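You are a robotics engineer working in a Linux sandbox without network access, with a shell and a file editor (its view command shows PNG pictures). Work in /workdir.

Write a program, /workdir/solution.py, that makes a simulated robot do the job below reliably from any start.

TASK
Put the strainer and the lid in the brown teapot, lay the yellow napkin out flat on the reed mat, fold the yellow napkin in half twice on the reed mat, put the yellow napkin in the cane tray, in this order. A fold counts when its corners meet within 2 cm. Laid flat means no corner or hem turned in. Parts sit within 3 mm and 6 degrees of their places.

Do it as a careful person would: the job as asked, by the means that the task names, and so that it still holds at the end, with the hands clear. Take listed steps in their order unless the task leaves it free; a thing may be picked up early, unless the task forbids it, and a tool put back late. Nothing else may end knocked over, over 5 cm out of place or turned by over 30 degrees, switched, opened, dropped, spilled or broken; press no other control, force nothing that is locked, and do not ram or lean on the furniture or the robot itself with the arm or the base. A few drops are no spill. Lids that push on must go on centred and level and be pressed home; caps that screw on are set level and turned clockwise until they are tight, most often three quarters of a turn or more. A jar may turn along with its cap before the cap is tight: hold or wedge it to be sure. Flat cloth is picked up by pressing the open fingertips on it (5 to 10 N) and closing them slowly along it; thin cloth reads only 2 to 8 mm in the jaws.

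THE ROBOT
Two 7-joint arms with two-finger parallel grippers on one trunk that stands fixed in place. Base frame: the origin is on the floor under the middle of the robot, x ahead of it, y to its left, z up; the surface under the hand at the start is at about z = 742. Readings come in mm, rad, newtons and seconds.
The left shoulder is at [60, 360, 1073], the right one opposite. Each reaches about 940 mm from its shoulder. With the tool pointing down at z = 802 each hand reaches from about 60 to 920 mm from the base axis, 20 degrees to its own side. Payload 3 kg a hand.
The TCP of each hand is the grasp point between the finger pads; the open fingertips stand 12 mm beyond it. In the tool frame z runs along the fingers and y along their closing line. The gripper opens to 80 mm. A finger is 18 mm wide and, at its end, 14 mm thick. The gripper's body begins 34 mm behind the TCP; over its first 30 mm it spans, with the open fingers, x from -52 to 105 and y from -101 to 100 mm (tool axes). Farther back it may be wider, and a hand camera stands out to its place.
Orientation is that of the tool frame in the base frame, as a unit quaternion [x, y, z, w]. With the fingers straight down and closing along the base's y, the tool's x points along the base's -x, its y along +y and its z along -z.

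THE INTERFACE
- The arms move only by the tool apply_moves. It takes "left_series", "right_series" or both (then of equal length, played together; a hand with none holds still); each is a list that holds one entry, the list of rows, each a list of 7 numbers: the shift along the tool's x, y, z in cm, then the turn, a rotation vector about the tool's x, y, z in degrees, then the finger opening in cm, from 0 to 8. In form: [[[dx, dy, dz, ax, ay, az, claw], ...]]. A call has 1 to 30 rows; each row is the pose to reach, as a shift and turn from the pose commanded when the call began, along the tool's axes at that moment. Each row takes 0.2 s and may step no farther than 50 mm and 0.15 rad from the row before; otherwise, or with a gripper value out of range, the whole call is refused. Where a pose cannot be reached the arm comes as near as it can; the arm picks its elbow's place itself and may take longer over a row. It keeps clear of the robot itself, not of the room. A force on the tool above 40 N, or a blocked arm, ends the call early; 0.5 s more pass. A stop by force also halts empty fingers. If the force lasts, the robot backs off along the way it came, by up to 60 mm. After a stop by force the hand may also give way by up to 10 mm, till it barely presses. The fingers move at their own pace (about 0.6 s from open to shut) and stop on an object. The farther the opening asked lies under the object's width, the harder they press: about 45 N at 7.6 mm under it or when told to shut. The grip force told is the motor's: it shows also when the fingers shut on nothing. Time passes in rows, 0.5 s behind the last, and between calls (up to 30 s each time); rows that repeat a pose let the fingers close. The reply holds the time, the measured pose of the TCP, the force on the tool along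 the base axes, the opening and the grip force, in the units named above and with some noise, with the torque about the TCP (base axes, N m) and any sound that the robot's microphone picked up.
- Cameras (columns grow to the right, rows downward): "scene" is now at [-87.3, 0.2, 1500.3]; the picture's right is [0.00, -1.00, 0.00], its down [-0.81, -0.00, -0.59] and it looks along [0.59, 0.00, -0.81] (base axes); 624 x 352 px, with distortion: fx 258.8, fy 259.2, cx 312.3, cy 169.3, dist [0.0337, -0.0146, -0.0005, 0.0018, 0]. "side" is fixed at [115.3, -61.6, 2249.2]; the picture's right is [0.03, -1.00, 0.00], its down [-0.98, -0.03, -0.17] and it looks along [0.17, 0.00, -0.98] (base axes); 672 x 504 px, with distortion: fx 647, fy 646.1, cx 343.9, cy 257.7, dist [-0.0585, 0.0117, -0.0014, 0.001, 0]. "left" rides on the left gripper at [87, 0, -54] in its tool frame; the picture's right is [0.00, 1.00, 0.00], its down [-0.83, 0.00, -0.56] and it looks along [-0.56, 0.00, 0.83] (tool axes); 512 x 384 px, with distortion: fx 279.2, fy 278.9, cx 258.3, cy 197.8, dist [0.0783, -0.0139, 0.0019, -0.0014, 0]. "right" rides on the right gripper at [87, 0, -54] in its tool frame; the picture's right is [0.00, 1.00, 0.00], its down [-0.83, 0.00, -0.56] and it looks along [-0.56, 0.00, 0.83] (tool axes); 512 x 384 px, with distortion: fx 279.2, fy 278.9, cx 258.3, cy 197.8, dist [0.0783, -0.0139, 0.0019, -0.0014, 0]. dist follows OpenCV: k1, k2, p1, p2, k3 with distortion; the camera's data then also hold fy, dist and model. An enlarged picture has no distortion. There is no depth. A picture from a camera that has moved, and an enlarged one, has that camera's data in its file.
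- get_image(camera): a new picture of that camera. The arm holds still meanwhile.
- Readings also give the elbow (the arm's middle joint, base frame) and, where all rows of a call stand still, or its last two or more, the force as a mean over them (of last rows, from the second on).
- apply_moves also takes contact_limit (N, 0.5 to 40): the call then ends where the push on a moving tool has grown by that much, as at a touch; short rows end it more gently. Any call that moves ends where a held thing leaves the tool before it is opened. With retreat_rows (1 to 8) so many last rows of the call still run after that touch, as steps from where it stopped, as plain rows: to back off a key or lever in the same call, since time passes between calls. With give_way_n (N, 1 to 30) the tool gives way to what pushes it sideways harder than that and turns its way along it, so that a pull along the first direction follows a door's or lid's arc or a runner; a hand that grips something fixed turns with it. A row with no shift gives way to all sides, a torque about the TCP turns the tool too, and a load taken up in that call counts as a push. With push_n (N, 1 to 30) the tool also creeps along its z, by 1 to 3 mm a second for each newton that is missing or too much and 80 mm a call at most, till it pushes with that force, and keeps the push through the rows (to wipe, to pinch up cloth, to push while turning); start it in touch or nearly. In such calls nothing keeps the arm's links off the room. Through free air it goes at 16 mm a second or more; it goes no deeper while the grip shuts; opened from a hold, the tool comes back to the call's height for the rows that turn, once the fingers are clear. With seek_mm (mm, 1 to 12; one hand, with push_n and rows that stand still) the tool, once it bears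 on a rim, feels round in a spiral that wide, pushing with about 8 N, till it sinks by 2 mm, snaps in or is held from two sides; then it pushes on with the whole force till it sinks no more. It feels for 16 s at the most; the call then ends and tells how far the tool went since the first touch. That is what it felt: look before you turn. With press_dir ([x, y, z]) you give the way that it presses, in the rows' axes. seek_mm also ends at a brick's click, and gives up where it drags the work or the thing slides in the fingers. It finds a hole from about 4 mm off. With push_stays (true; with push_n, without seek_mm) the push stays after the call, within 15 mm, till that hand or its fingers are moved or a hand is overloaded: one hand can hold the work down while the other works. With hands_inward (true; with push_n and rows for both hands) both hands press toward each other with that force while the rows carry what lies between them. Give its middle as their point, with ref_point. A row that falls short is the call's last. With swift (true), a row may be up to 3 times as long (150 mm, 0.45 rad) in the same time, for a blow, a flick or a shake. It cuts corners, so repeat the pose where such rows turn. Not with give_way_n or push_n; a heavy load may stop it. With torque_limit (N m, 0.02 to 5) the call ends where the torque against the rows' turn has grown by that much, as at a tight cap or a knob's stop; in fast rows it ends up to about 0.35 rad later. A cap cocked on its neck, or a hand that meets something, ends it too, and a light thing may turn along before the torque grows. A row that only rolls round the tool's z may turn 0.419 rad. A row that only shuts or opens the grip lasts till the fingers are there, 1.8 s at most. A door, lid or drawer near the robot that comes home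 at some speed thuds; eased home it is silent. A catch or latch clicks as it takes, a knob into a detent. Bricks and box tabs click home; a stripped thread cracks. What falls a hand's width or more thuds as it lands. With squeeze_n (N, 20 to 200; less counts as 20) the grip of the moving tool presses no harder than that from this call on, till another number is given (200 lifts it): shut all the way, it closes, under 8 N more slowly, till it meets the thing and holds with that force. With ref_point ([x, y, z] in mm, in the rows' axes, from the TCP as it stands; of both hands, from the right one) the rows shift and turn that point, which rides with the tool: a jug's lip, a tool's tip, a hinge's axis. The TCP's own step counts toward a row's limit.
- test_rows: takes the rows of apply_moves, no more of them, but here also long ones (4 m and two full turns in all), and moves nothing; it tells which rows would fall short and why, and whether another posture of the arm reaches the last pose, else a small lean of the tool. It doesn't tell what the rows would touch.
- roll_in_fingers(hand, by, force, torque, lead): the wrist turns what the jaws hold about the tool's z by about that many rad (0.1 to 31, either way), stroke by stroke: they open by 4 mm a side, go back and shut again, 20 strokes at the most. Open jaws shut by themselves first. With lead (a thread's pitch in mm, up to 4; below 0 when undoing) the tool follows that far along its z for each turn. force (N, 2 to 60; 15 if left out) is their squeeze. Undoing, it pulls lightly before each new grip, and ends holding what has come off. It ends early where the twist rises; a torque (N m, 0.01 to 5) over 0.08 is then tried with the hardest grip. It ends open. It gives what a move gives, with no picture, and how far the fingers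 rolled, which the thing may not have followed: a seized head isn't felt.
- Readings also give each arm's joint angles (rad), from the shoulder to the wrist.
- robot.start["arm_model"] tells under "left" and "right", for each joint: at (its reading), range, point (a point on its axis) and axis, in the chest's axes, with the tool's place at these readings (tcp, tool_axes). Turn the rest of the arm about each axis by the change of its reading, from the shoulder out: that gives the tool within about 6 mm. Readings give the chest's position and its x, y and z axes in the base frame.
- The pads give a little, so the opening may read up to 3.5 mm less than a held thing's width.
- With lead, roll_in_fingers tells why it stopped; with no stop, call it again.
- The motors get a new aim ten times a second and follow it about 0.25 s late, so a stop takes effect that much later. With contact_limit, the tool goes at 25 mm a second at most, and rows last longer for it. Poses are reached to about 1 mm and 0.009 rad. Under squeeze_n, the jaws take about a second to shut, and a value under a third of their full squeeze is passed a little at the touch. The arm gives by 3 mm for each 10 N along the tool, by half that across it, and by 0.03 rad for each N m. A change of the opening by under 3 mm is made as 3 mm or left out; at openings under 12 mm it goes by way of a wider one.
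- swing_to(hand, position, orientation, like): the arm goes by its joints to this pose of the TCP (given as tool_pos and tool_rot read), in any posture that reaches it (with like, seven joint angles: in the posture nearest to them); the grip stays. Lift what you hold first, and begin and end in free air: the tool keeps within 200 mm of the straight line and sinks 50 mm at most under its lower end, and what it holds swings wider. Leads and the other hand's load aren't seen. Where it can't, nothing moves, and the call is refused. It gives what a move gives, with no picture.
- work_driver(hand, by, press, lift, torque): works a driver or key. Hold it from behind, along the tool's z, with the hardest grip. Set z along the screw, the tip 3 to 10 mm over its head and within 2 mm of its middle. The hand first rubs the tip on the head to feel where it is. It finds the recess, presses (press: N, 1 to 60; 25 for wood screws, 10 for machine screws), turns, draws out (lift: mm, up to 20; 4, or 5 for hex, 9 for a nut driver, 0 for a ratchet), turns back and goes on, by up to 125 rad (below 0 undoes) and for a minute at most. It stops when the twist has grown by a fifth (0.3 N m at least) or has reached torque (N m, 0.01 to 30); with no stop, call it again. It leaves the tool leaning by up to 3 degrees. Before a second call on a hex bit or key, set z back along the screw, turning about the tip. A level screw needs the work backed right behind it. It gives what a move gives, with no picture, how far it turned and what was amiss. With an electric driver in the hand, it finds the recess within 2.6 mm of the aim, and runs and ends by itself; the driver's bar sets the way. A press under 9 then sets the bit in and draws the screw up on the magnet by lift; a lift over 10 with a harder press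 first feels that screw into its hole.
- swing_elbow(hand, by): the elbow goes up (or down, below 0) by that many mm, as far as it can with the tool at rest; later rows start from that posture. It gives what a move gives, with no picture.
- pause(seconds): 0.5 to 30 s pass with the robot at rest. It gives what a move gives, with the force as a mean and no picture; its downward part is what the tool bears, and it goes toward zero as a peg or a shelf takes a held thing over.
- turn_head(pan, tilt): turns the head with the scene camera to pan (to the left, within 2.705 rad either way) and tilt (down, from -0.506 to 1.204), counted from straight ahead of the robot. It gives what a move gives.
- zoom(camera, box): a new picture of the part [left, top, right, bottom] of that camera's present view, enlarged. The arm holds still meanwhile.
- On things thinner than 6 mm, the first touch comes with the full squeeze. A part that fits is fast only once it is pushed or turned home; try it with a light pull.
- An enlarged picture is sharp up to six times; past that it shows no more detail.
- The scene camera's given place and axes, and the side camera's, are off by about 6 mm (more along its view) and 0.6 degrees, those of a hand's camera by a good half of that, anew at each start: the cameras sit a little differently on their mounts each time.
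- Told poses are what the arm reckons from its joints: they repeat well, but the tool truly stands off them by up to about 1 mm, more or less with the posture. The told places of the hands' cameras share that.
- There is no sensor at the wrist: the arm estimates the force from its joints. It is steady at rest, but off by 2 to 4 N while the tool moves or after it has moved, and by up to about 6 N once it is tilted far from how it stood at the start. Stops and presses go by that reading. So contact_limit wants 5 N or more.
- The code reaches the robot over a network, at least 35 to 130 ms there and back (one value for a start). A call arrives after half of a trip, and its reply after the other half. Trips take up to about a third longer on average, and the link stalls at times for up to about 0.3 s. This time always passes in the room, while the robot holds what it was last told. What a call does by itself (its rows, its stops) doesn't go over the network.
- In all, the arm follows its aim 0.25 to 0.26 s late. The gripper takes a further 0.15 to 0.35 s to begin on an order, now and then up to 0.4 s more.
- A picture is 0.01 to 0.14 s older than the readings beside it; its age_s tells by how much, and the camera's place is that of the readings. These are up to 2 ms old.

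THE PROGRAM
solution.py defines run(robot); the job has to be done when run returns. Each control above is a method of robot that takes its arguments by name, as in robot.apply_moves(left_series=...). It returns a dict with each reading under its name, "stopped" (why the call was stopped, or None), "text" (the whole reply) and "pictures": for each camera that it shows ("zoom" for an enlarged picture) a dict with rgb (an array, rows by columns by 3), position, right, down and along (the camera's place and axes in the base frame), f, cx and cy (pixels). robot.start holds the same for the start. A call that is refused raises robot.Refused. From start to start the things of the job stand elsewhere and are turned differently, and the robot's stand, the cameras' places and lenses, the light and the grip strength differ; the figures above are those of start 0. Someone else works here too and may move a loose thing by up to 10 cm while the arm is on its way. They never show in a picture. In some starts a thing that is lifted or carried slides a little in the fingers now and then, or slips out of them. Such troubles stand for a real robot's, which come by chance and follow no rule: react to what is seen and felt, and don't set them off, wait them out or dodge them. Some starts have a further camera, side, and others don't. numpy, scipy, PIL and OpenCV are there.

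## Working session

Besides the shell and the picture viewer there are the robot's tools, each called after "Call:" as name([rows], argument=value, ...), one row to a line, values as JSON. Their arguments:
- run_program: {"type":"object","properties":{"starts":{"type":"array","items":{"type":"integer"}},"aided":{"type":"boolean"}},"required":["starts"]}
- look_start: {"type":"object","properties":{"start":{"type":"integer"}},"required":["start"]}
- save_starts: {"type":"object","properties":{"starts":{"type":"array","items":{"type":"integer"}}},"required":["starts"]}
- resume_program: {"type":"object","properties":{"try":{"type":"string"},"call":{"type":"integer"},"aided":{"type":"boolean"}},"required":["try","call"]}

Start 0 reads:
t: 0.0
left_tool_pos: [586.0, 374.7, 1052.1]
left_tool_rot: [0.0, 1.0, 0.0, 0.001]
left_ft_force: [0.0, 0.0, 0.0]
left_ft_torque: [0.0, 0.0, 0.0]
left_opening: 80.0
left_grasp_force: 0.1
left_joint angles: [-0.026, -0.044, -0.002, 2.173, 0.0, 1.011, -0.028]
left_elbow: [128.1, 362.0, 1391.9]
right_tool_pos: [483.2, -45.8, 1023.2]
right_tool_rot: [0.001, 1.0, 0.0, 0.0]
right_ft_force: [0.0, 0.0, 0.0]
right_ft_torque: [0.0, 0.0, 0.0]
right_opening: 80.0
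right_grasp_force: 0.2
right_joint angles: [0.499, -0.007, 0.14, 2.208, 0.0, 0.941, 0.639]
right_elbow: [124.0, -312.1, 1390.0]
chest position: [-0.0, -0.1, 1073.0]
chest axes: [[1.0, 0.0, 0.0], [0.0, 1.0, 0.0], [0.0, 0.0, 1.0]]
head pan, tilt: [0.003, 0.941]
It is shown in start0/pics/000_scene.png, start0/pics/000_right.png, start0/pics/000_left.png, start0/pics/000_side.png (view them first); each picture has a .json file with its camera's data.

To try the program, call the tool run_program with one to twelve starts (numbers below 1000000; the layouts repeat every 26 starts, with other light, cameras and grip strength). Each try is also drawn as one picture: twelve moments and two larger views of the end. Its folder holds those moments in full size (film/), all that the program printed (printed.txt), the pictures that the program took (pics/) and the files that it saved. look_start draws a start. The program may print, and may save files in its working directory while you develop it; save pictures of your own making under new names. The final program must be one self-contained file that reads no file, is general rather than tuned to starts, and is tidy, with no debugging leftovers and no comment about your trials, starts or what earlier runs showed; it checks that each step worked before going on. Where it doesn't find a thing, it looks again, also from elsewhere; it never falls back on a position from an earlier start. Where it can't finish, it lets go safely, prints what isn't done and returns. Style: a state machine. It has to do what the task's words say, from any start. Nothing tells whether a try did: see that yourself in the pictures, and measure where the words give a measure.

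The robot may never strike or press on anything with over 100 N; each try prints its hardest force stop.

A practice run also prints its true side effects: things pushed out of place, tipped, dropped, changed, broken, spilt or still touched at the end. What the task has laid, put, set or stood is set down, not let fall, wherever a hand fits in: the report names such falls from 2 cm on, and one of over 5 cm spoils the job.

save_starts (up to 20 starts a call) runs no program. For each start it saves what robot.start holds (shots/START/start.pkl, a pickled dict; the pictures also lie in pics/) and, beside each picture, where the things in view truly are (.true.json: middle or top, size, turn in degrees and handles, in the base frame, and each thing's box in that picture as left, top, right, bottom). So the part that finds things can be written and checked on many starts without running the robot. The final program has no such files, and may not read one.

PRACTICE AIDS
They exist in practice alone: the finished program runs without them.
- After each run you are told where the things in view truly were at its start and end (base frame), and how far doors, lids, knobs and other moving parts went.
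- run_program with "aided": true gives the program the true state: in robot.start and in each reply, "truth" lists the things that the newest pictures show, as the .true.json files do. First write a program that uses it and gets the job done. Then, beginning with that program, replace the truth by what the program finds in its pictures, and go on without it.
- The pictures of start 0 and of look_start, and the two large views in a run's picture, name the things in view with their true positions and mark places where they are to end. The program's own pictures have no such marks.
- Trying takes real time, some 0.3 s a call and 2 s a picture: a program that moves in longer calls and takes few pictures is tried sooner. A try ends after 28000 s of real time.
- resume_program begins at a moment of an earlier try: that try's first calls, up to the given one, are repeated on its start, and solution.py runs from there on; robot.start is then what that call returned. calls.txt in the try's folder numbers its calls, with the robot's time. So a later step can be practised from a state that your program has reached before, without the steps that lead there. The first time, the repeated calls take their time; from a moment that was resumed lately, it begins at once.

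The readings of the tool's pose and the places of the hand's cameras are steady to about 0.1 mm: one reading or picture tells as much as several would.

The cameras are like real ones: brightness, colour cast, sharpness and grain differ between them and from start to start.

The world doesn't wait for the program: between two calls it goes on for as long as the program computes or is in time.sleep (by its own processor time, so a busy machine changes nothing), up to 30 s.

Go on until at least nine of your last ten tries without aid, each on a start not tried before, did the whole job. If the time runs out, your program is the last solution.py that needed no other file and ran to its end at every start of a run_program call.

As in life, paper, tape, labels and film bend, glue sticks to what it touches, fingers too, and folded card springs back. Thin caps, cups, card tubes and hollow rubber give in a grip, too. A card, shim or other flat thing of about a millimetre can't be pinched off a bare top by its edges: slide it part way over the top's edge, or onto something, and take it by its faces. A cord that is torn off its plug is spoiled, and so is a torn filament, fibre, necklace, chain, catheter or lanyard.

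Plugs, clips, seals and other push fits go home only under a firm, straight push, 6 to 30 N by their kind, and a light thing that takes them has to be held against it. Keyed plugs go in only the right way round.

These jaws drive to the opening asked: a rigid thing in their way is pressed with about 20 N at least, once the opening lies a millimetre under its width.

```bash
cd /workdir; ls -laR . | head -50; cat start0/pics/*.json; nproc; free -g; python3 -c "import cv2, scipy, numpy; print(cv2.__version__, scipy.__version__, numpy.__version__)"; python3 --version; pip list 2>/dev/null
```

```text
.:
total 16
drwxr-xr-x  4 agent agent 4096 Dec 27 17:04 .
drwxr-xr-x 22 root  root  4096 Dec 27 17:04 ..
drwxr-xr-x  2 agent agent 4096 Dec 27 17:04 pics
drwxr-xr-x  3 agent agent 4096 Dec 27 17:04 start0

./pics:
total 8
drwxr-xr-x 2 agent agent 4096 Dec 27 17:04 .
drwxr-xr-x 4 agent agent 4096 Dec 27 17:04 ..

./start0:
total 12
drwxr-xr-x 3 agent agent 4096 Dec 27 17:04 .
drwxr-xr-x 4 agent agent 4096 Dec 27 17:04 ..
drwxr-xr-x 2 agent agent 4096 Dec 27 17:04 pics

./start0/pics:
total 1232
drwxr-xr-x 2 agent agent   4096 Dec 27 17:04 .
drwxr-xr-x 3 agent agent   4096 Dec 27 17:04 ..
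-rw-r--r-- 1 agent agent    273 Jan  1  1970 000_left.json
-rw-r--r-- 1 agent agent 223899 Jan  1  1970 000_left.png
-rw-r--r-- 1 agent agent    271 Jan  1  1970 000_right.json
-rw-r--r-- 1 agent agent 241277 Jan  1  1970 000_right.png
-rw-r--r-- 1 agent agent    270 Jan  1  1970 000_scene.json
-rw-r--r-- 1 agent agent 285256 Jan  1  1970 000_scene.png
-rw-r--r-- 1 agent agent    274 Jan  1  1970 000_side.json
-rw-r--r-- 1 agent agent 481759 Jan  1  1970 000_side.png
{"position": [498.6, 374.3, 1104.7], "right": [0.0002, 1.0, -0.0007], "down": [0.8257, 0.0003, 0.5642], "along": [0.5642, -0.0007, -0.8257], "f": 279.2, "cx": 258.3, "cy": 197.8, "fy": 278.9, "dist": [0.0783, -0.0139, 0.0019, -0.0014, 0], "model": "radial", "age_s": 0.037}{"position": [396.5, -45.0, 1076.2], "right": [0.0004, 1.0, -0.0014], "down": [0.826, 0.0004, 0.5637], "along": [0.5637, -0.0014, -0.826], "f": 279.2, "cx": 258.3, "cy": 197.8, "fy": 278.9, "dist": [0.0783, -0.0139, 0.0019, -0.0014, 0], "model": "radial", "age_s": 0.043}{"position": [-87.3, 0.2, 1500.3], "right": [0.0027, -1.0, 0.0], "down": [-0.8079, -0.0022, -0.5894], "along": [0.5893, 0.0016, -0.8079], "f": 258.8, "cx": 312.3, "cy": 169.3, "fy": 259.2, "dist": [0.0337, -0.0146, -0.0005, 0.0018, 0], "model": "radial", "age_s": 0.033}{"position": [115.3, -61.6, 2249.2], "right": [0.0268, -0.9996, 0.0], "down": [-0.9843, -0.0264, -0.1745], "along": [0.1744, 0.0047, -0.9847], "f": 647.0, "cx": 343.9, "cy": 257.7, "fy": 646.1, "dist": [-0.0585, 0.0117, -0.0014, 0.001, 0], "model": "radial", "age_s": 0.021}2
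               total        used        free      shared  buff/cache   available
Mem:               3           0           3           0           0           3
Swap:              0           0           0
4.12.0 1.16.1 2.3.5
Python 3.13.15
```

View /workdir/start0/pics/000_scene.png

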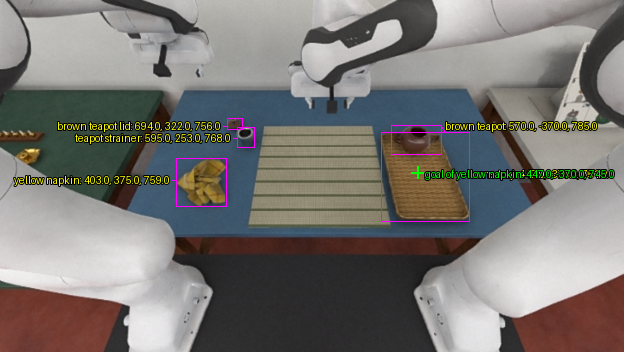

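View /workdir/start0/pics/000_side.png

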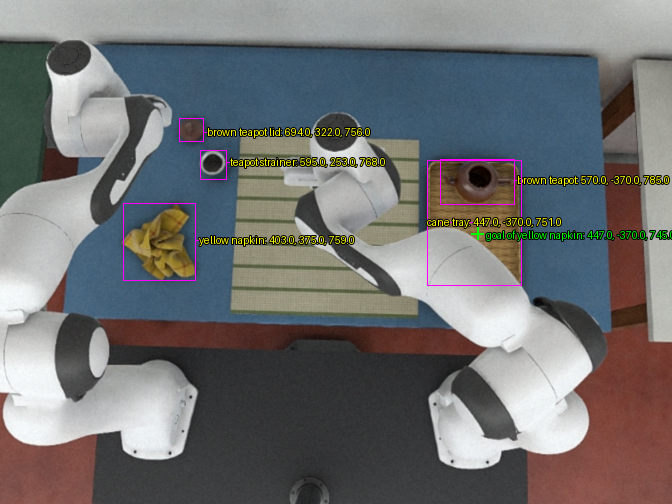

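View /workdir/start0/pics/000_left.png

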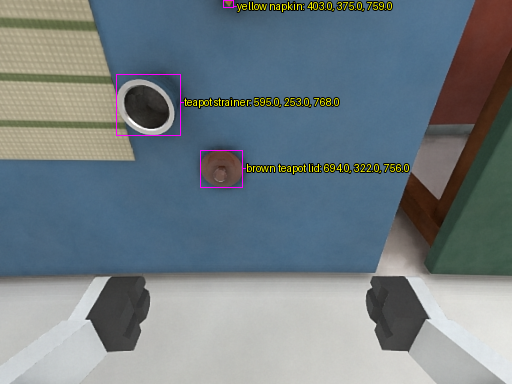

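View /workdir/start0/pics/000_right.png

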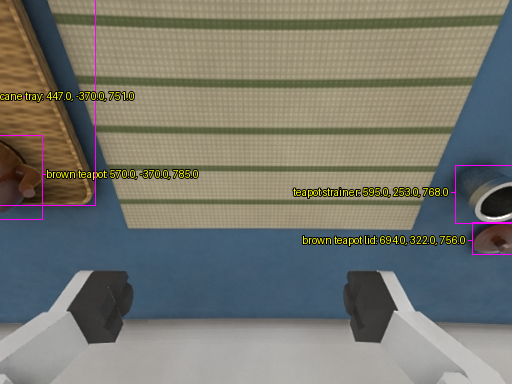

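Call:
save_starts(starts=[0,1,2,3,4,5,6,7,8,9,10,11,12,13,14,15,16,17,18,19])

```text
shots/0: start.pkl, pics/000_scene.true.json, pics/000_right.true.json, pics/000_left.true.json, pics/000_side.true.json
shots/1: start.pkl, pics/000_scene.true.json, pics/000_right.true.json, pics/000_left.true.json, pics/000_side.true.json
shots/2: start.pkl, pics/000_scene.true.json, pics/000_right.true.json, pics/000_left.true.json, pics/000_side.true.json
shots/3: start.pkl, pics/000_scene.true.json, pics/000_right.true.json, pics/000_left.true.json, pics/000_side.true.json
shots/4: start.pkl, pics/000_scene.true.json, pics/000_right.true.json, pics/000_left.true.json, pics/000_side.true.json
shots/5: start.pkl, pics/000_scene.true.json, pics/000_right.true.json, pics/000_left.true.json, pics/000_side.true.json
shots/6: start.pkl, pics/000_scene.true.json, pics/000_right.true.json, pics/000_left.true.json, pics/000_side.true.json
shots/7: start.pkl, pics/000_scene.true.json, pics/000_right.true.json, pics/000_left.true.json, pics/000_side.true.json
shots/8: start.pkl, pics/000_scene.true.json, pics/000_right.true.json, pics/000_left.true.json, pics/000_side.true.json
shots/9: start.pkl, pics/000_scene.true.json, pics/000_right.true.json, pics/000_left.true.json, pics/000_side.true.json
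shots/10: start.pkl, pics/000_scene.true.json, pics/000_right.true.json, pics/000_left.true.json, pics/000_side.true.json
shots/11: start.pkl, pics/000_scene.true.json, pics/000_right.true.json, pics/000_left.true.json, pics/000_side.true.json
shots/12: start.pkl, pics/000_scene.true.json, pics/000_right.true.json, pics/000_left.true.json, pics/000_side.true.json
shots/13: start.pkl, pics/000_scene.true.json, pics/000_right.true.json, pics/000_left.true.json, pics/000_side.true.json
shots/14: start.pkl, pics/000_scene.true.json, pics/000_right.true.json, pics/000_left.true.json, pics/000_side.true.json
shots/15: start.pkl, pics/000_scene.true.json, pics/000_right.true.json, pics/000_left.true.json, pics/000_side.true.json
shots/16: start.pkl, pics/000_scene.true.json, pics/000_right.true.json, pics/000_left.true.json, pics/000_side.true.json
shots/17: start.pkl, pics/000_scene.true.json, pics/000_right.true.json, pics/000_left.true.json, pics/000_side.true.json
shots/18: start.pkl, pics/000_scene.true.json, pics/000_right.true.json, pics/000_left.true.json, pics/000_side.true.json
shots/19: start.pkl, pics/000_scene.true.json, pics/000_right.true.json, pics/000_left.true.json, pics/000_side.true.json
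```

Call:
save_starts(starts=[20,21,22,23,24,25,26,27,28,29,30,31,32,33,34,35,36,37,38,39])

```text
shots/20: start.pkl, pics/000_scene.true.json, pics/000_right.true.json, pics/000_left.true.json, pics/000_side.true.json
shots/21: start.pkl, pics/000_scene.true.json, pics/000_right.true.json, pics/000_left.true.json, pics/000_side.true.json
shots/22: start.pkl, pics/000_scene.true.json, pics/000_right.true.json, pics/000_left.true.json, pics/000_side.true.json
shots/23: start.pkl, pics/000_scene.true.json, pics/000_right.true.json, pics/000_left.true.json, pics/000_side.true.json
shots/24: start.pkl, pics/000_scene.true.json, pics/000_right.true.json, pics/000_left.true.json, pics/000_side.true.json
shots/25: start.pkl, pics/000_scene.true.json, pics/000_right.true.json, pics/000_left.true.json, pics/000_side.true.json
shots/26: start.pkl, pics/000_scene.true.json, pics/000_right.true.json, pics/000_left.true.json, pics/000_side.true.json
shots/27: start.pkl, pics/000_scene.true.json, pics/000_right.true.json, pics/000_left.true.json, pics/000_side.true.json
shots/28: start.pkl, pics/000_scene.true.json, pics/000_right.true.json, pics/000_left.true.json, pics/000_side.true.json
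shots/29: start.pkl, pics/000_scene.true.json, pics/000_right.true.json, pics/000_left.true.json, pics/000_side.true.json
shots/30: start.pkl, pics/000_scene.true.json, pics/000_right.true.json, pics/000_left.true.json, pics/000_side.true.json
shots/31: start.pkl, pics/000_scene.true.json, pics/000_right.true.json, pics/000_left.true.json, pics/000_side.true.json
shots/32: start.pkl, pics/000_scene.true.json, pics/000_right.true.json, pics/000_left.true.json, pics/000_side.true.json
shots/33: start.pkl, pics/000_scene.true.json, pics/000_right.true.json, pics/000_left.true.json, pics/000_side.true.json
shots/34: start.pkl, pics/000_scene.true.json, pics/000_right.true.json, pics/000_left.true.json, pics/000_side.true.json
shots/35: start.pkl, pics/000_scene.true.json, pics/000_right.true.json, pics/000_left.true.json, pics/000_side.true.json
shots/36: start.pkl, pics/000_scene.true.json, pics/000_right.true.json, pics/000_left.true.json, pics/000_side.true.json
shots/37: start.pkl, pics/000_scene.true.json, pics/000_right.true.json, pics/000_left.true.json, pics/000_side.true.json
shots/38: start.pkl, pics/000_scene.true.json, pics/000_right.true.json, pics/000_left.true.json, pics/000_side.true.json
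shots/39: start.pkl, pics/000_scene.true.json, pics/000_right.true.json, pics/000_left.true.json, pics/000_side.true.json
```

```bash
cd /workdir; ls shots/0 shots/0/pics; cat shots/0/pics/000_scene.true.json; echo; python3 -c "
import pickle
d=pickle.load(open('shots/0/start.pkl','rb'))
for k,v in d.items():
    if k=='pictures':
        for c,p in v.items(): print(c,{a:(b if a!='rgb' else b.shape) for a,b in p.items()})
    else: print(repr(k),v)
"
```

```text
shots/0:
pics
start.pkl

shots/0/pics:
000_left.json
000_left.png
000_left.true.json
000_right.json
000_right.png
000_right.true.json
000_scene.json
000_scene.png
000_scene.true.json
000_side.json
000_side.png
000_side.true.json
{"time_s": 0.0, "things": [{"name": "teapot strainer", "centre": [595.0, 253.0, 768.0], "size": [59.0, 59.0, 57.0], "yaw": -26.0, "tilt": 0, "foot_top_z": [740.0, 797.0], "box": [237, 127, 254, 147]}, {"name": "brown teapot lid", "centre": [694.0, 322.0, 756.0], "size": [60.0, 60.0, 33.0], "yaw": -24.0, "tilt": 0, "foot_top_z": [740.0, 773.0], "box": [227, 118, 242, 129]}, {"name": "yellow napkin", "centre": [403.0, 375.0, 759.0], "corners": [[407.0, 470.0, 741.0], [319.0, 367.0, 741.0], [335.0, 291.0, 741.0], [505.0, 345.0, 752.0]], "top_z": 813.0, "own_corners": [[319.0, 367.0, 741.0], [335.0, 291.0, 741.0], [491.0, 331.0, 741.0], [369.0, 393.0, 760.0]], "lies_open": 0.21, "box": [176, 158, 226, 206]}, {"name": "reed mat", "top": [465.0, -20.0, 742.0], "size": [440.0, 440.0], "yaw": 0.0}, {"name": "tea tray", "top": [447.0, -370.0, 745.0], "size": [206.0, 346.0], "yaw": -90.0}, {"name": "brown teapot", "centre": [570.0, -370.0, 785.0], "size": [180.0, 106.0, 80.0], "yaw": -90.0, "tilt": 0, "foot_top_z": [745.0, 825.0], "box": [391, 125, 441, 154]}, {"name": "cane tray", "centre": [447.0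, -370.0, 751.0], "size": [220.0, 360.0, 22.0], "yaw": -90.0, "tilt": 0, "foot_top_z": [740.0, 762.0], "box": [381, 132, 469, 221]}]}
'stopped' None
'text' t: 0.0
left_tool_pos: [586.0, 374.7, 1052.1]
left_tool_rot: [0.0, 1.0, 0.0, 0.001]
left_ft_force: [0.0, 0.0, 0.0]
left_ft_torque: [0.0, 0.0, 0.0]
left_opening: 80.0
left_grasp_force: 0.1
left_joint angles: [-0.026, -0.044, -0.002, 2.173, 0.0, 1.011, -0.028]
left_elbow: [128.1, 362.0, 1391.9]
right_tool_pos: [483.2, -45.8, 1023.2]
right_tool_rot: [0.001, 1.0, 0.0, 0.0]
right_ft_force: [0.0, 0.0, 0.0]
right_ft_torque: [0.0, 0.0, 0.0]
right_opening: 80.0
right_grasp_force: 0.2
right_joint angles: [0.499, -0.007, 0.14, 2.208, 0.0, 0.941, 0.639]
right_elbow: [124.0, -312.1, 1390.0]
chest position: [-0.0, -0.1, 1073.0]
chest axes: [[1.0, 0.0, 0.0], [0.0, 1.0, 0.0], [0.0, 0.0, 1.0]]
head pan, tilt: [0.003, 0.941]
't' 0.0
'left_tool_pos' [586.0, 374.7, 1052.1]
'left_tool_rot' [0.0, 1.0, 0.0, 0.001]
'left_ft_force' [0.0, 0.0, 0.0]
'left_ft_torque' [0.0, 0.0, 0.0]
'left_opening' 80.0
'left_grasp_force' 0.1
'left_joint angles' [-0.026, -0.044, -0.002, 2.173, 0.0, 1.011, -0.028]
'left_elbow' [128.1, 362.0, 1391.9]
'right_tool_pos' [483.2, -45.8, 1023.2]
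'right_tool_rot' [0.001, 1.0, 0.0, 0.0]
'right_ft_force' [0.0, 0.0, 0.0]
'right_ft_torque' [0.0, 0.0, 0.0]
'right_opening' 80.0
'right_grasp_force' 0.2
'right_joint angles' [0.499, -0.007, 0.14, 2.208, 0.0, 0.941, 0.639]
'right_elbow' [124.0, -312.1, 1390.0]
'chest position' [-0.0, -0.1, 1073.0]
'chest axes' [[1.0, 0.0, 0.0], [0.0, 1.0, 0.0], [0.0, 0.0, 1.0]]
'head pan, tilt' [0.003, 0.941]
scene {'position': array([-8.7300e+01,  2.0000e-01,  1.5003e+03]), 'right': array([ 0.0027, -1.    ,  0.    ]), 'down': array([-0.8079, -0.0022, -0.5894]), 'along': array([ 0.5893,  0.0016, -0.8079]), 'f': 258.8, 'cx': 312.3, 'cy': 169.3, 'fy': 259.2, 'dist': array([ 0.0337, -0.0146, -0.0005,  0.0018,  0.    ]), 'model': 'radial', 'age_s': 0.033, 'rgb': (352, 624, 3)}
right {'position': array([ 396.5,  -45. , 1076.2]), 'right': array([ 4.0e-04,  1.0e+00, -1.4e-03]), 'down': array([8.260e-01, 4.000e-04, 5.637e-01]), 'along': array([ 0.5637, -0.0014, -0.826 ]), 'f': 279.2, 'cx': 258.3, 'cy': 197.8, 'fy': 278.9, 'dist': array([ 0.0783, -0.0139,  0.0019, -0.0014,  0.    ]), 'model': 'radial', 'age_s': 0.043, 'rgb': (384, 512, 3)}
left {'position': array([ 498.6,  374.3, 1104.7]), 'right': array([ 2.e-04,  1.e+00, -7.e-04]), 'down': array([8.257e-01, 3.000e-04, 5.642e-01]), 'along': array([ 5.642e-01, -7.000e-04, -8.257e-01]), 'f': 279.2, 'cx': 258.3, 'cy': 197.8, 'fy': 278.9, 'dist': array([ 0.0783, -0.0139,  0.0019, -0.0014,  0.    ]), 'model': 'radial', 'age_s': 0.037, 'rgb': (384, 512, 3)}
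side {'position': array([ 115.3,  -61.6, 2249.2]), 'right': array([ 0.0268, -0.9996,  0.    ]), 'down': array([-0.9843, -0.0264, -0.1745]), 'along': array([ 0.1744,  0.0047, -0.9847]), 'f': 647.0, 'cx': 343.9, 'cy': 257.7, 'fy': 646.1, 'dist': array([-0.0585,  0.0117, -0.0014,  0.001 ,  0.    ]), 'model': 'radial', 'age_s': 0.021, 'rgb': (504, 672, 3)}
'arm_model' {'left': {'at': [-0.02635, -0.04451, -0.00122, 2.17346, -0.0007, 1.01107, -0.02758], 'range': [[-2.86234, 2.86234], [-1.72788, 1.72788], [-2.86234, 2.86234], [0.10472, 3.03687], [-2.86234, 2.86234], [-0.57596, 3.12414], [-3.64774, 2.07694]], 'point': [[60.0, 360.0, 0.0], [60.0, 360.0, 0.0], [46.0, 359.6, 315.7], [128.4, 361.9, 319.4], [497.6, 372.1, 185.9], [497.6, 372.1, 185.9], [585.8, 374.6, 79.1]], 'axis': [[0.0, 0.0, -1.0], [-0.0263, 0.9997, 0.0], [0.0444, 0.0012, -0.999], [-0.0277, 0.9996, -0.0001], [-0.8479, -0.0234, 0.5296], [-0.0273, 0.9996, 0.0005], [-0.0015, -0.0006, 1.0]], 'slides': [False, False, False, False, False, False, False], 'tcp': [585.9, 374.6, -20.9], 'tool_axes': [[-1.0, 0.0003, -0.0015], [0.0003, 1.0, 0.0006], [0.0015, 0.0006, -1.0]]}, 'right': {'at': [0.49934, -0.00768, 0.13945, 2.20767, 0.00052, 0.94126, 0.63931], 'range': [[-2.86234, 2.86234], [-1.72788, 1.72788], [-2.86234, 2.86234], [0.10472, 3.03687], [-2.86234, 2.86234], [-0.57596, 3.12414], [-3.64774, 2.07694]], 'point': [[60.0, -360.0, 0.0], [60.0, -360.0, 0.0], [57.9, -361.2, 316.0], [124.1, -312.0, 316.6], [412.4, -98.1, 157.3], [412.4, -98.1, 157.3], [483.2, -45.6, 50.3]], 'axis': [[0.0, 0.0, 1.0], [-0.4788, 0.8779, 0.0], [-0.0067, -0.0037, 1.0], [-0.5962, 0.8028, -0.0011], [0.6494, 0.4815, -0.5885], [-0.5959, 0.803, -0.0006], [0.0006, -0.0003, -1.0]], 'slides': [False, False, False, False, False, False, False], 'tcp': [483.2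, -45.7, -49.7], 'tool_axes': [[-1.0, 0.0009, -0.0006], [0.0009, 1.0, -0.0003], [0.0006, -0.0003, -1.0]]}}
```

```bash
cd /workdir; mkdir -p tools; cat > tools/overview.py <<'E'
import pickle, json, glob, numpy as np, cv2
ims=[]
for s in range(40):
    d=pickle.load(open(f'shots/{s}/start.pkl','rb'))
    th={}
    for f in glob.glob(f'shots/{s}/pics/*.true.json'):
        for t in json.load(open(f))['things']: th[t['name']]=t
    print(s, list(d['pictures']), 'L',d['left_tool_pos'],'R',d['right_tool_pos'], d['chest position'], d['head pan, tilt'], d['pictures']['scene']['position'], d['pictures']['scene']['f'])
    for n,t in th.items():
        print('    ',n,{k:v for k,v in t.items() if k not in('name','box','corners','own_corners','tilt')})
    im=d['pictures']['scene']['rgb'][:,:,::-1].copy()
    cv2.putText(im,str(s),(5,20),0,0.7,(0,255,255),2)
    ims.append(im)
for k in range(0,40,12):
    g=ims[k:k+12]
    while len(g)<12: g.append(g[0]*0)
    cv2.imwrite(f'/tmp/ov{k}.png',np.vstack([np.hstack(g[i:i+3]) for i in range(0,12,3)]))
E
python3 tools/overview.py > /tmp/ov.txt; head -120 /tmp/ov.txt | cut -c1-200
```

```text
0 ['scene', 'right', 'left', 'side'] L [586.0, 374.7, 1052.1] R [483.2, -45.8, 1023.2] [-0.0, -0.1, 1073.0] [0.003, 0.941] [-8.7300e+01  2.0000e-01  1.5003e+03] 258.8
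     teapot strainer {'centre': [595.0, 253.0, 768.0], 'size': [59.0, 59.0, 57.0], 'yaw': -26.0, 'foot_top_z': [740.0, 797.0]}
     brown teapot lid {'centre': [694.0, 322.0, 756.0], 'size': [60.0, 60.0, 33.0], 'yaw': -24.0, 'foot_top_z': [740.0, 773.0]}
     yellow napkin {'centre': [403.0, 375.0, 759.0], 'top_z': 813.0, 'lies_open': 0.21}
     reed mat {'top': [465.0, -20.0, 742.0], 'size': [440.0, 440.0], 'yaw': 0.0}
     tea tray {'top': [447.0, -370.0, 745.0], 'size': [206.0, 346.0], 'yaw': -90.0}
     brown teapot {'centre': [570.0, -370.0, 785.0], 'size': [180.0, 106.0, 80.0], 'yaw': -90.0, 'foot_top_z': [745.0, 825.0]}
     cane tray {'centre': [447.0, -370.0, 751.0], 'size': [220.0, 360.0, 22.0], 'yaw': -90.0, 'foot_top_z': [740.0, 762.0]}
1 ['scene', 'right', 'left', 'side'] L [506.9, 311.4, 1055.5] R [670.9, -128.1, 1027.1] [0.0, -0.1, 1073.1] [0.005, 0.916] [-8.5900e+01  4.0000e-01  1.5021e+03] 255.6
     teapot strainer {'centre': [743.0, 131.0, 768.0], 'size': [59.0, 59.0, 57.0], 'yaw': 114.0, 'foot_top_z': [740.0, 797.0]}
     brown teapot lid {'centre': [642.0, 342.0, 756.0], 'size': [60.0, 60.0, 33.0], 'yaw': 41.0, 'foot_top_z': [740.0, 773.0]}
     yellow napkin {'centre': [364.0, 312.0, 758.0], 'top_z': 794.0, 'lies_open': 0.27}
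     reed mat {'top': [465.0, -20.0, 742.0], 'size': [440.0, 440.0], 'yaw': 0.0}
     tea tray {'top': [447.0, -370.0, 745.0], 'size': [206.0, 346.0], 'yaw': -90.0}
     brown teapot {'centre': [570.0, -370.0, 785.0], 'size': [180.0, 106.0, 80.0], 'yaw': -90.0, 'foot_top_z': [745.0, 825.0]}
     cane tray {'centre': [447.0, -370.0, 751.0], 'size': [220.0, 360.0, 22.0], 'yaw': -90.0, 'foot_top_z': [740.0, 762.0]}
2 ['scene', 'right', 'left', 'side'] L [516.4, 827.1, 1014.3] R [521.4, -185.7, 1081.2] [0.0, -0.2, 1073.0] [-0.164, 0.764] [ -78.6  -14.2 1514.8] 290.5
     teapot strainer {'centre': [825.0, 313.0, 768.0], 'size': [59.0, 59.0, 57.0], 'yaw': -67.0, 'foot_top_z': [740.0, 797.0]}
     brown teapot lid {'centre': [873.0, 181.0, 756.0], 'size': [60.0, 60.0, 33.0], 'yaw': 48.0, 'foot_top_z': [740.0, 773.0]}
     yellow napkin {'centre': [636.0, 244.0, 759.0], 'top_z': 795.0, 'lies_open': 0.23}
     reed mat {'top': [715.0, -120.0, 742.0], 'size': [440.0, 440.0], 'yaw': 0.0}
     tea tray {'top': [697.0, -470.0, 745.0], 'size': [206.0, 346.0], 'yaw': -90.0}
     small oil dish {'centre': [762.0, 950.0, 751.0], 'size': [91.0, 89.0, 23.0], 'yaw': -90.0, 'foot_top_z': [740.0, 763.0]}
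3 ['scene', 'right', 'left', 'side'] L [582.0, 303.1, 1071.7] R [610.4, -195.5, 1019.6] [-0.2, 0.1, 1072.9] [-0.133, 0.84] [ -82.1  -10.9 1508.3] 302.5
     teapot strainer {'centre': [745.0, 172.0, 768.0], 'size': [59.0, 59.0, 57.0], 'yaw': 36.0, 'foot_top_z': [740.0, 797.0]}
     brown teapot lid {'centre': [713.0, 301.0, 756.0], 'size': [60.0, 60.0, 33.0], 'yaw': 14.0, 'foot_top_z': [740.0, 773.0]}
     yellow napkin {'centre': [530.0, 237.0, 762.0], 'top_z': 803.0, 'lies_open': 0.23}
     reed mat {'top': [615.0, -120.0, 742.0], 'size': [440.0, 440.0], 'yaw': 0.0}
     tea tray {'top': [597.0, -470.0, 745.0], 'size': [206.0, 346.0], 'yaw': -90.0}
     brown teapot {'centre': [720.0, -470.0, 785.0], 'size': [180.0, 106.0, 80.0], 'yaw': -90.0, 'foot_top_z': [745.0, 825.0]}
     cane tray {'centre': [597.0, -470.0, 751.0], 'size': [220.0, 360.0, 22.0], 'yaw': -90.0, 'foot_top_z': [740.0, 762.0]}
4 ['scene', 'right', 'left', 'side'] L [471.5, 330.6, 1080.1] R [407.5, -44.1, 1099.6] [-0.0, -0.1, 1072.8] [-0.094, 0.902] [ -85.3   -7.4 1503.3] 281.4
     teapot strainer {'centre': [833.0, 142.0, 768.0], 'size': [59.0, 59.0, 57.0], 'yaw': -125.0, 'foot_top_z': [740.0, 797.0]}
     brown teapot lid {'centre': [658.0, 359.0, 756.0], 'size': [60.0, 60.0, 33.0], 'yaw': 4.0, 'foot_top_z': [740.0, 773.0]}
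     yellow napkin {'centre': [462.0, 347.0, 756.0], 'top_z': 800.0, 'lies_open': 0.27}
     reed mat {'top': [515.0, -20.0, 742.0], 'size': [440.0, 440.0], 'yaw': 0.0}
     tea tray {'top': [497.0, -370.0, 745.0], 'size': [206.0, 346.0], 'yaw': -90.0}
5 ['scene', 'right', 'left', 'side'] L [402.2, 420.7, 1082.6] R [567.7, -27.6, 1087.3] [-0.0, 0.0, 1073.0] [0.159, 0.908] [ -86.4   12.4 1502.9] 235.8
     teapot strainer {'centre': [739.0, 324.0, 768.0], 'size': [59.0, 59.0, 57.0], 'yaw': 4.0, 'foot_top_z': [740.0, 797.0]}
     brown teapot lid {'centre': [672.0, 449.0, 756.0], 'size': [60.0, 60.0, 33.0], 'yaw': 21.0, 'foot_top_z': [740.0, 773.0]}
     yellow napkin {'centre': [452.0, 451.0, 761.0], 'top_z': 804.0, 'lies_open': 0.21}
     reed mat {'top': [515.0, 80.0, 742.0], 'size': [440.0, 440.0], 'yaw': 0.0}
     tea tray {'top': [497.0, -270.0, 745.0], 'size': [206.0, 346.0], 'yaw': -90.0}
     brown teapot {'centre': [620.0, -270.0, 785.0], 'size': [180.0, 106.0, 80.0], 'yaw': -90.0, 'foot_top_z': [745.0, 825.0]}
     cane tray {'centre': [497.0, -270.0, 751.0], 'size': [220.0, 360.0, 22.0], 'yaw': -90.0, 'foot_top_z': [740.0, 762.0]}
6 ['scene', 'right', 'left', 'side'] L [586.4, 359.1, 1092.7] R [598.1, -258.3, 1024.8] [0.1, 0.1, 1073.0] [-0.192, 0.829] [ -82.3  -15.8 1509.2] 234.1
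     teapot strainer {'centre': [755.0, 181.0, 768.0], 'size': [59.0, 59.0, 57.0], 'yaw': -62.0, 'foot_top_z': [740.0, 797.0]}
     brown teapot lid {'centre': [745.0, 355.0, 756.0], 'size': [60.0, 60.0, 33.0], 'yaw': 121.0, 'foot_top_z': [740.0, 773.0]}
     yellow napkin {'centre': [556.0, 238.0, 755.0], 'top_z': 788.0, 'lies_open': 0.25}
     reed mat {'top': [615.0, -120.0, 742.0], 'size': [440.0, 440.0], 'yaw': 0.0}
     tea tray {'top': [597.0, -470.0, 745.0], 'size': [206.0, 346.0], 'yaw': -90.0}
     brown teapot {'centre': [720.0, -470.0, 785.0], 'size': [180.0, 106.0, 80.0], 'yaw': -90.0, 'foot_top_z': [745.0, 825.0]}
     cane tray {'centre': [597.0, -470.0, 751.0], 'size': [220.0, 360.0, 22.0], 'yaw': -90.0, 'foot_top_z': [740.0, 762.0]}
7 ['scene', 'right', 'left', 'side'] L [465.4, 363.1, 1028.3] R [406.1, -60.7, 1101.0] [0.1, -0.0, 1072.9] [-0.086, 0.876] [ -83.7   -6.9 1505.4] 232.3
     teapot strainer {'centre': [672.0, 234.0, 768.0], 'size': [59.0, 59.0, 57.0], 'yaw': -63.0, 'foot_top_z': [740.0, 797.0]}
     brown teapot lid {'centre': [681.0, 424.0, 756.0], 'size': [60.0, 60.0, 33.0], 'yaw': 13.0, 'foot_top_z': [740.0, 773.0]}
     yellow napkin {'centre': [468.0, 339.0, 760.0], 'top_z': 801.0, 'lies_open': 0.22}
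     reed mat {'top': [565.0, -20.0, 742.0], 'size': [440.0, 440.0], 'yaw': 0.0}
     tea tray {'top': [547.0, -370.0, 745.0], 'size': [206.0, 346.0], 'yaw': -90.0}
8 ['scene', 'right', 'left', 'side'] L [532.7, 202.8, 1046.5] R [531.5, -289.0, 1013.1] [-0.0, 0.1, 1073.0] [-0.227, 0.82] [ -82.5  -18.8 1509.9] 288.8
     teapot strainer {'centre': [732.0, 92.0, 768.0], 'size': [59.0, 59.0, 57.0], 'yaw': 63.0, 'foot_top_z': [740.0, 797.0]}
     brown teapot lid {'centre': [740.0, 213.0, 756.0], 'size': [60.0, 60.0, 33.0], 'yaw': 169.0, 'foot_top_z': [740.0, 773.0]}
     yellow napkin {'centre': [536.0, 123.0, 760.0], 'top_z': 802.0, 'lies_open': 0.21}
     reed mat {'top': [615.0, -220.0, 742.0], 'size': [440.0, 440.0], 'yaw': 0.0}
     tea tray {'top': [597.0, -570.0, 745.0], 'size': [206.0, 346.0], 'yaw': -90.0}
     cane tray {'centre': [597.0, -570.0, 751.0], 'size': [220.0, 360.0, 22.0], 'yaw': -90.0, 'foot_top_z': [740.0, 762.0]}
     brown teapot {'centre': [720.0, -570.0, 785.0], 'size': [180.0, 106.0, 80.0], 'yaw': -90.0, 'foot_top_z': [745.0, 825.0]}
9 ['scene', 'right', 'left', 'side'] L [502.3, 319.5, 1078.7] R [513.7, -119.7, 1088.8] [0.2, -0.1, 1072.9] [-0.096, 0.883] [ -84.1   -7.7 1504.8] 289.0
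     teapot strainer {'centre': [791.0, 246.0, 768.0], 'size': [59.0, 59.0, 57.0], 'yaw': -126.0, 'foot_top_z': [740.0, 797.0]}
     brown teapot lid {'centre': [676.0, 387.0, 756.0], 'size': [60.0, 60.0, 33.0], 'yaw': 84.0, 'foot_top_z': [740.0, 773.0]}
     yellow napkin {'centre': [511.0, 308.0, 761.0], 'top_z': 800.0, 'lies_open': 0.23}
     reed mat {'top': [565.0, -70.0, 742.0], 'size': [440.0, 440.0], 'yaw': 0.0}
     tea tray {'top': [547.0, -420.0, 745.0], 'size': [206.0, 346.0], 'yaw': -90.0}
10 ['scene', 'right', 'left', 'side'] L [444.1, 333.6, 1078.4] R [597.8, -17.8, 1031.7] [0.1, 0.2, 1072.9] [0.113, 0.906] [ -85.6    8.9 1503. ] 254.1
     teapot strainer {'centre': [781.0, 136.0, 768.0], 'size': [59.0, 59.0, 57.0], 'yaw': -49.0, 'foot_top_z': [740.0, 797.0]}
     brown teapot lid {'centre': [664.0, 358.0, 756.0], 'size': [60.0, 60.0, 33.0], 'yaw': -110.0, 'foot_top_z': [740.0, 773.0]}
     yellow napkin {'centre': [449.0, 343.0, 753.0], 'top_z': 788.0, 'lies_open': 0.29}
     reed mat {'top': [515.0, 30.0, 742.0], 'size': [440.0, 440.0], 'yaw': 0.0}
     tea tray {'top': [497.0, -320.0, 745.0], 'size': [206.0, 346.0], 'yaw': -90.0}
     brown teapot {'centre': [620.0, -320.0, 785.0], 'size': [180.0, 106.0, 80.0], 'yaw': -90.0, 'foot_top_z': [745.0, 825.0]}
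     cane tray {'centre': [497.0, -320.0, 751.0], 'size': [220.0, 360.0, 22.0], 'yaw': -90.0, 'foot_top_z': [740.0, 762.0]}
11 ['scene', 'right', 'left', 'side'] L [483.1, 263.6, 1064.8] R [530.5, -226.9, 1012.0] [-0.0, 0.0, 1072.9] [-0.126, 0.819] [ -80.9  -10.6 1510.1] 292.1
     teapot strainer {'centre': [730.0, 142.0, 768.0], 'size': [59.0, 59.0, 57.0], 'yaw': -138.0, 'foot_top_z': [740.0, 797.0]}
     brown teapot lid {'centre': [897.0, 165.0, 756.0], 'size': [60.0, 60.0, 33.0], 'yaw': -134.0, 'foot_top_z': [740.0, 773.0]}
     yellow napkin {'centre': [552.0, 264.0, 760.0], 'top_z': 805.0, 'lies_open': 0.23}
     reed mat {'top': [615.0, -120.0, 742.0], 'size': [440.0, 440.0], 'yaw': 0.0}
     tea tray {'top': [597.0, -470.0, 745.0], 'size': [206.0, 346.0], 'yaw': -90.0}
     cane tray {'centre': [597.0, -470.0, 751.0], 'size': [220.0, 360.0, 22.0], 'yaw': -90.0, 'foot_top_z': [740.0, 762.0]}
     brown teapot {'centre': [720.0, -470.0, 785.0], 'size': [180.0, 106.0, 80.0], 'yaw': -90.0, 'foot_top_z': [745.0, 825.0]}
12 ['scene', 'right', 'left', 'side'] L [352.1, 388.0, 1120.3] R [517.5, 17.1, 1077.2] [-0.1, -0.1, 1073.0] [0.049, 0.867] [ -83.1    3.9 1506. ] 232.9
     teapot strainer {'centre': [683.0, 409.0, 768.0], 'size': [59.0, 59.0, 57.0], 'yaw': 153.0, 'foot_top_z': [740.0, 797.0]}
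     brown teapot lid {'centre': [635.0, 519.0, 756.0], 'size': [60.0, 60.0, 33.0], 'yaw': 27.0, 'foot_top_z': [740.0, 773.0]}
     yellow napkin {'centre': [462.0, 452.0, 760.0], 'top_z': 801.0, 'lies_open': 0.2}
     reed mat {'top': [565.0, 80.0, 742.0], 'size': [440.0, 440.0], 'yaw': 0.0}
     tea tray {'top': [547.0, -270.0, 745.0], 'size': [206.0, 346.0], 'yaw': -90.0}
     brown teapot {'centre': [670.0, -270.0, 785.0], 'size': [180.0, 106.0, 80.0], 'yaw': -90.0, 'foot_top_z': [745.0, 825.0]}
     cane tray {'centre': [547.0, -270.0, 751.0], 'size': [220.0, 360.0, 22.0], 'yaw': -90.0, 'foot_top_z': [740.0, 762.0]}
13 ['scene', 'right', 'left', 'side'] L [658.2, 210.7, 1087.2] R [498.2, -394.6, 1020.2] [0.1, 0.1, 1072.9] [-0.258, 0.778] [ -81.   -21.9 1513.6] 292.2
     teapot strainer {'centre': [784.0, 21.0, 768.0], 'size': [59.0, 59.0, 57.0], 'yaw': 58.0, 'foot_top_z': [740.0, 797.0]}
     brown teapot lid {'centre': [871.0, 86.0, 756.0], 'size': [60.0, 60.0, 33.0], 'yaw': -89.0, 'foot_top_z': [740.0, 773.0]}
     yellow napkin {'centre': [630.0, 91.0, 761.0], 'top_z': 805.0, 'lies_open': 0.21}
     reed mat {'top': [665.0, -270.0, 742.0], 'size': [440.0, 440.0], 'yaw': 0.0}
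     tea tray {'top': [647.0, -620.0, 745.0], 'size': [206.0, 346.0], 'yaw': -90.0}
     cane tray {'centre': [647.0, -620.0, 751.0], 'size': [220.0, 360.0, 22.0], 'yaw': -90.0, 'foot_top_z': [740.0, 762.0]}
     brown teapot {'centre': [770.0, -620.0, 785.0], 'size': [180.0, 106.0, 80.0], 'yaw': -90.0, 'foot_top_z': [745.0, 825.0]}
14 ['scene', 'right', 'left', 'side'] L [600.5, 337.0, 1015.3] R [514.8, -130.9, 1045.8] [0.1, -0.1, 1072.8] [-0.031, 0.815] [ -80.1   -2.6 1510.4] 251.9
     teapot strainer {'centre': [752.0, 294.0, 768.0], 'size': [59.0, 59.0, 57.0], 'yaw': -12.0, 'foot_top_z': [740.0, 797.0]}
     brown teapot lid {'centre': [891.0, 312.0, 756.0], 'size': [60.0, 60.0, 33.0], 'yaw': -159.0, 'foot_top_z': [740.0, 773.0]}
     yellow napkin {'centre': [546.0, 314.0, 760.0], 'top_z': 800.0, 'lies_open': 0.22}
     reed mat {'top': [615.0, -20.0, 742.0], 'size': [440.0, 440.0], 'yaw': 0.0}
     tea tray {'top': [597.0, -370.0, 745.0], 'size': [206.0, 346.0], 'yaw': -90.0}
     cane tray {'centre': [597.0, -370.0, 751.0], 'size': [220.0, 360.0, 22.0], 'yaw': -90.0, 'foot_top_z': [740.0, 762.0]}
     brown teapot {'centre': [720.0, -370.0, 785.0], 'size': [180.0, 106.0, 80.0], 'yaw': -90.0, 'foot_top_z': [745.0, 825.0]}
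15 ['scene', 'right', 'left', 'side'] L [510.7, 333.3, 1016.6] R [482.0, -56.1, 1034.4] [0.1, -0.0, 1073.2] [0.005, 0.819] [-8.0200e+01  4.0000e-01  1.5101e+03] 240.8
     teapot strainer {'centre': [894.0, 250.0, 768.0], 'size': [59.0, 59.0, 57.0], 'yaw': -127.0, 'foot_top_z': [740.0, 797.0]}
     brown teapot lid {'centre': [786.0, 396.0, 756.0], 'size': [60.0, 60.0, 33.0], 'yaw': 27.0, 'foot_top_z': [740.0, 773.0]}
     yellow napkin {'centre': [539.0, 369.0, 760.0], 'top_z': 798.0, 'lies_open': 0.23}
     reed mat {'top': [615.0, 30.0, 742.0], 'size': [440.0, 440.0], 'yaw': 0.0}
     tea tray {'top': [597.0, -320.0, 745.0], 'size': [206.0, 346.0], 'yaw': -90.0}
     cane tray {'centre': [597.0, -320.0, 751.0], 'size': [220.0, 360.0, 22.0], 'yaw': -90.0, 'foot_top_z': [740.0, 762.0]}
```

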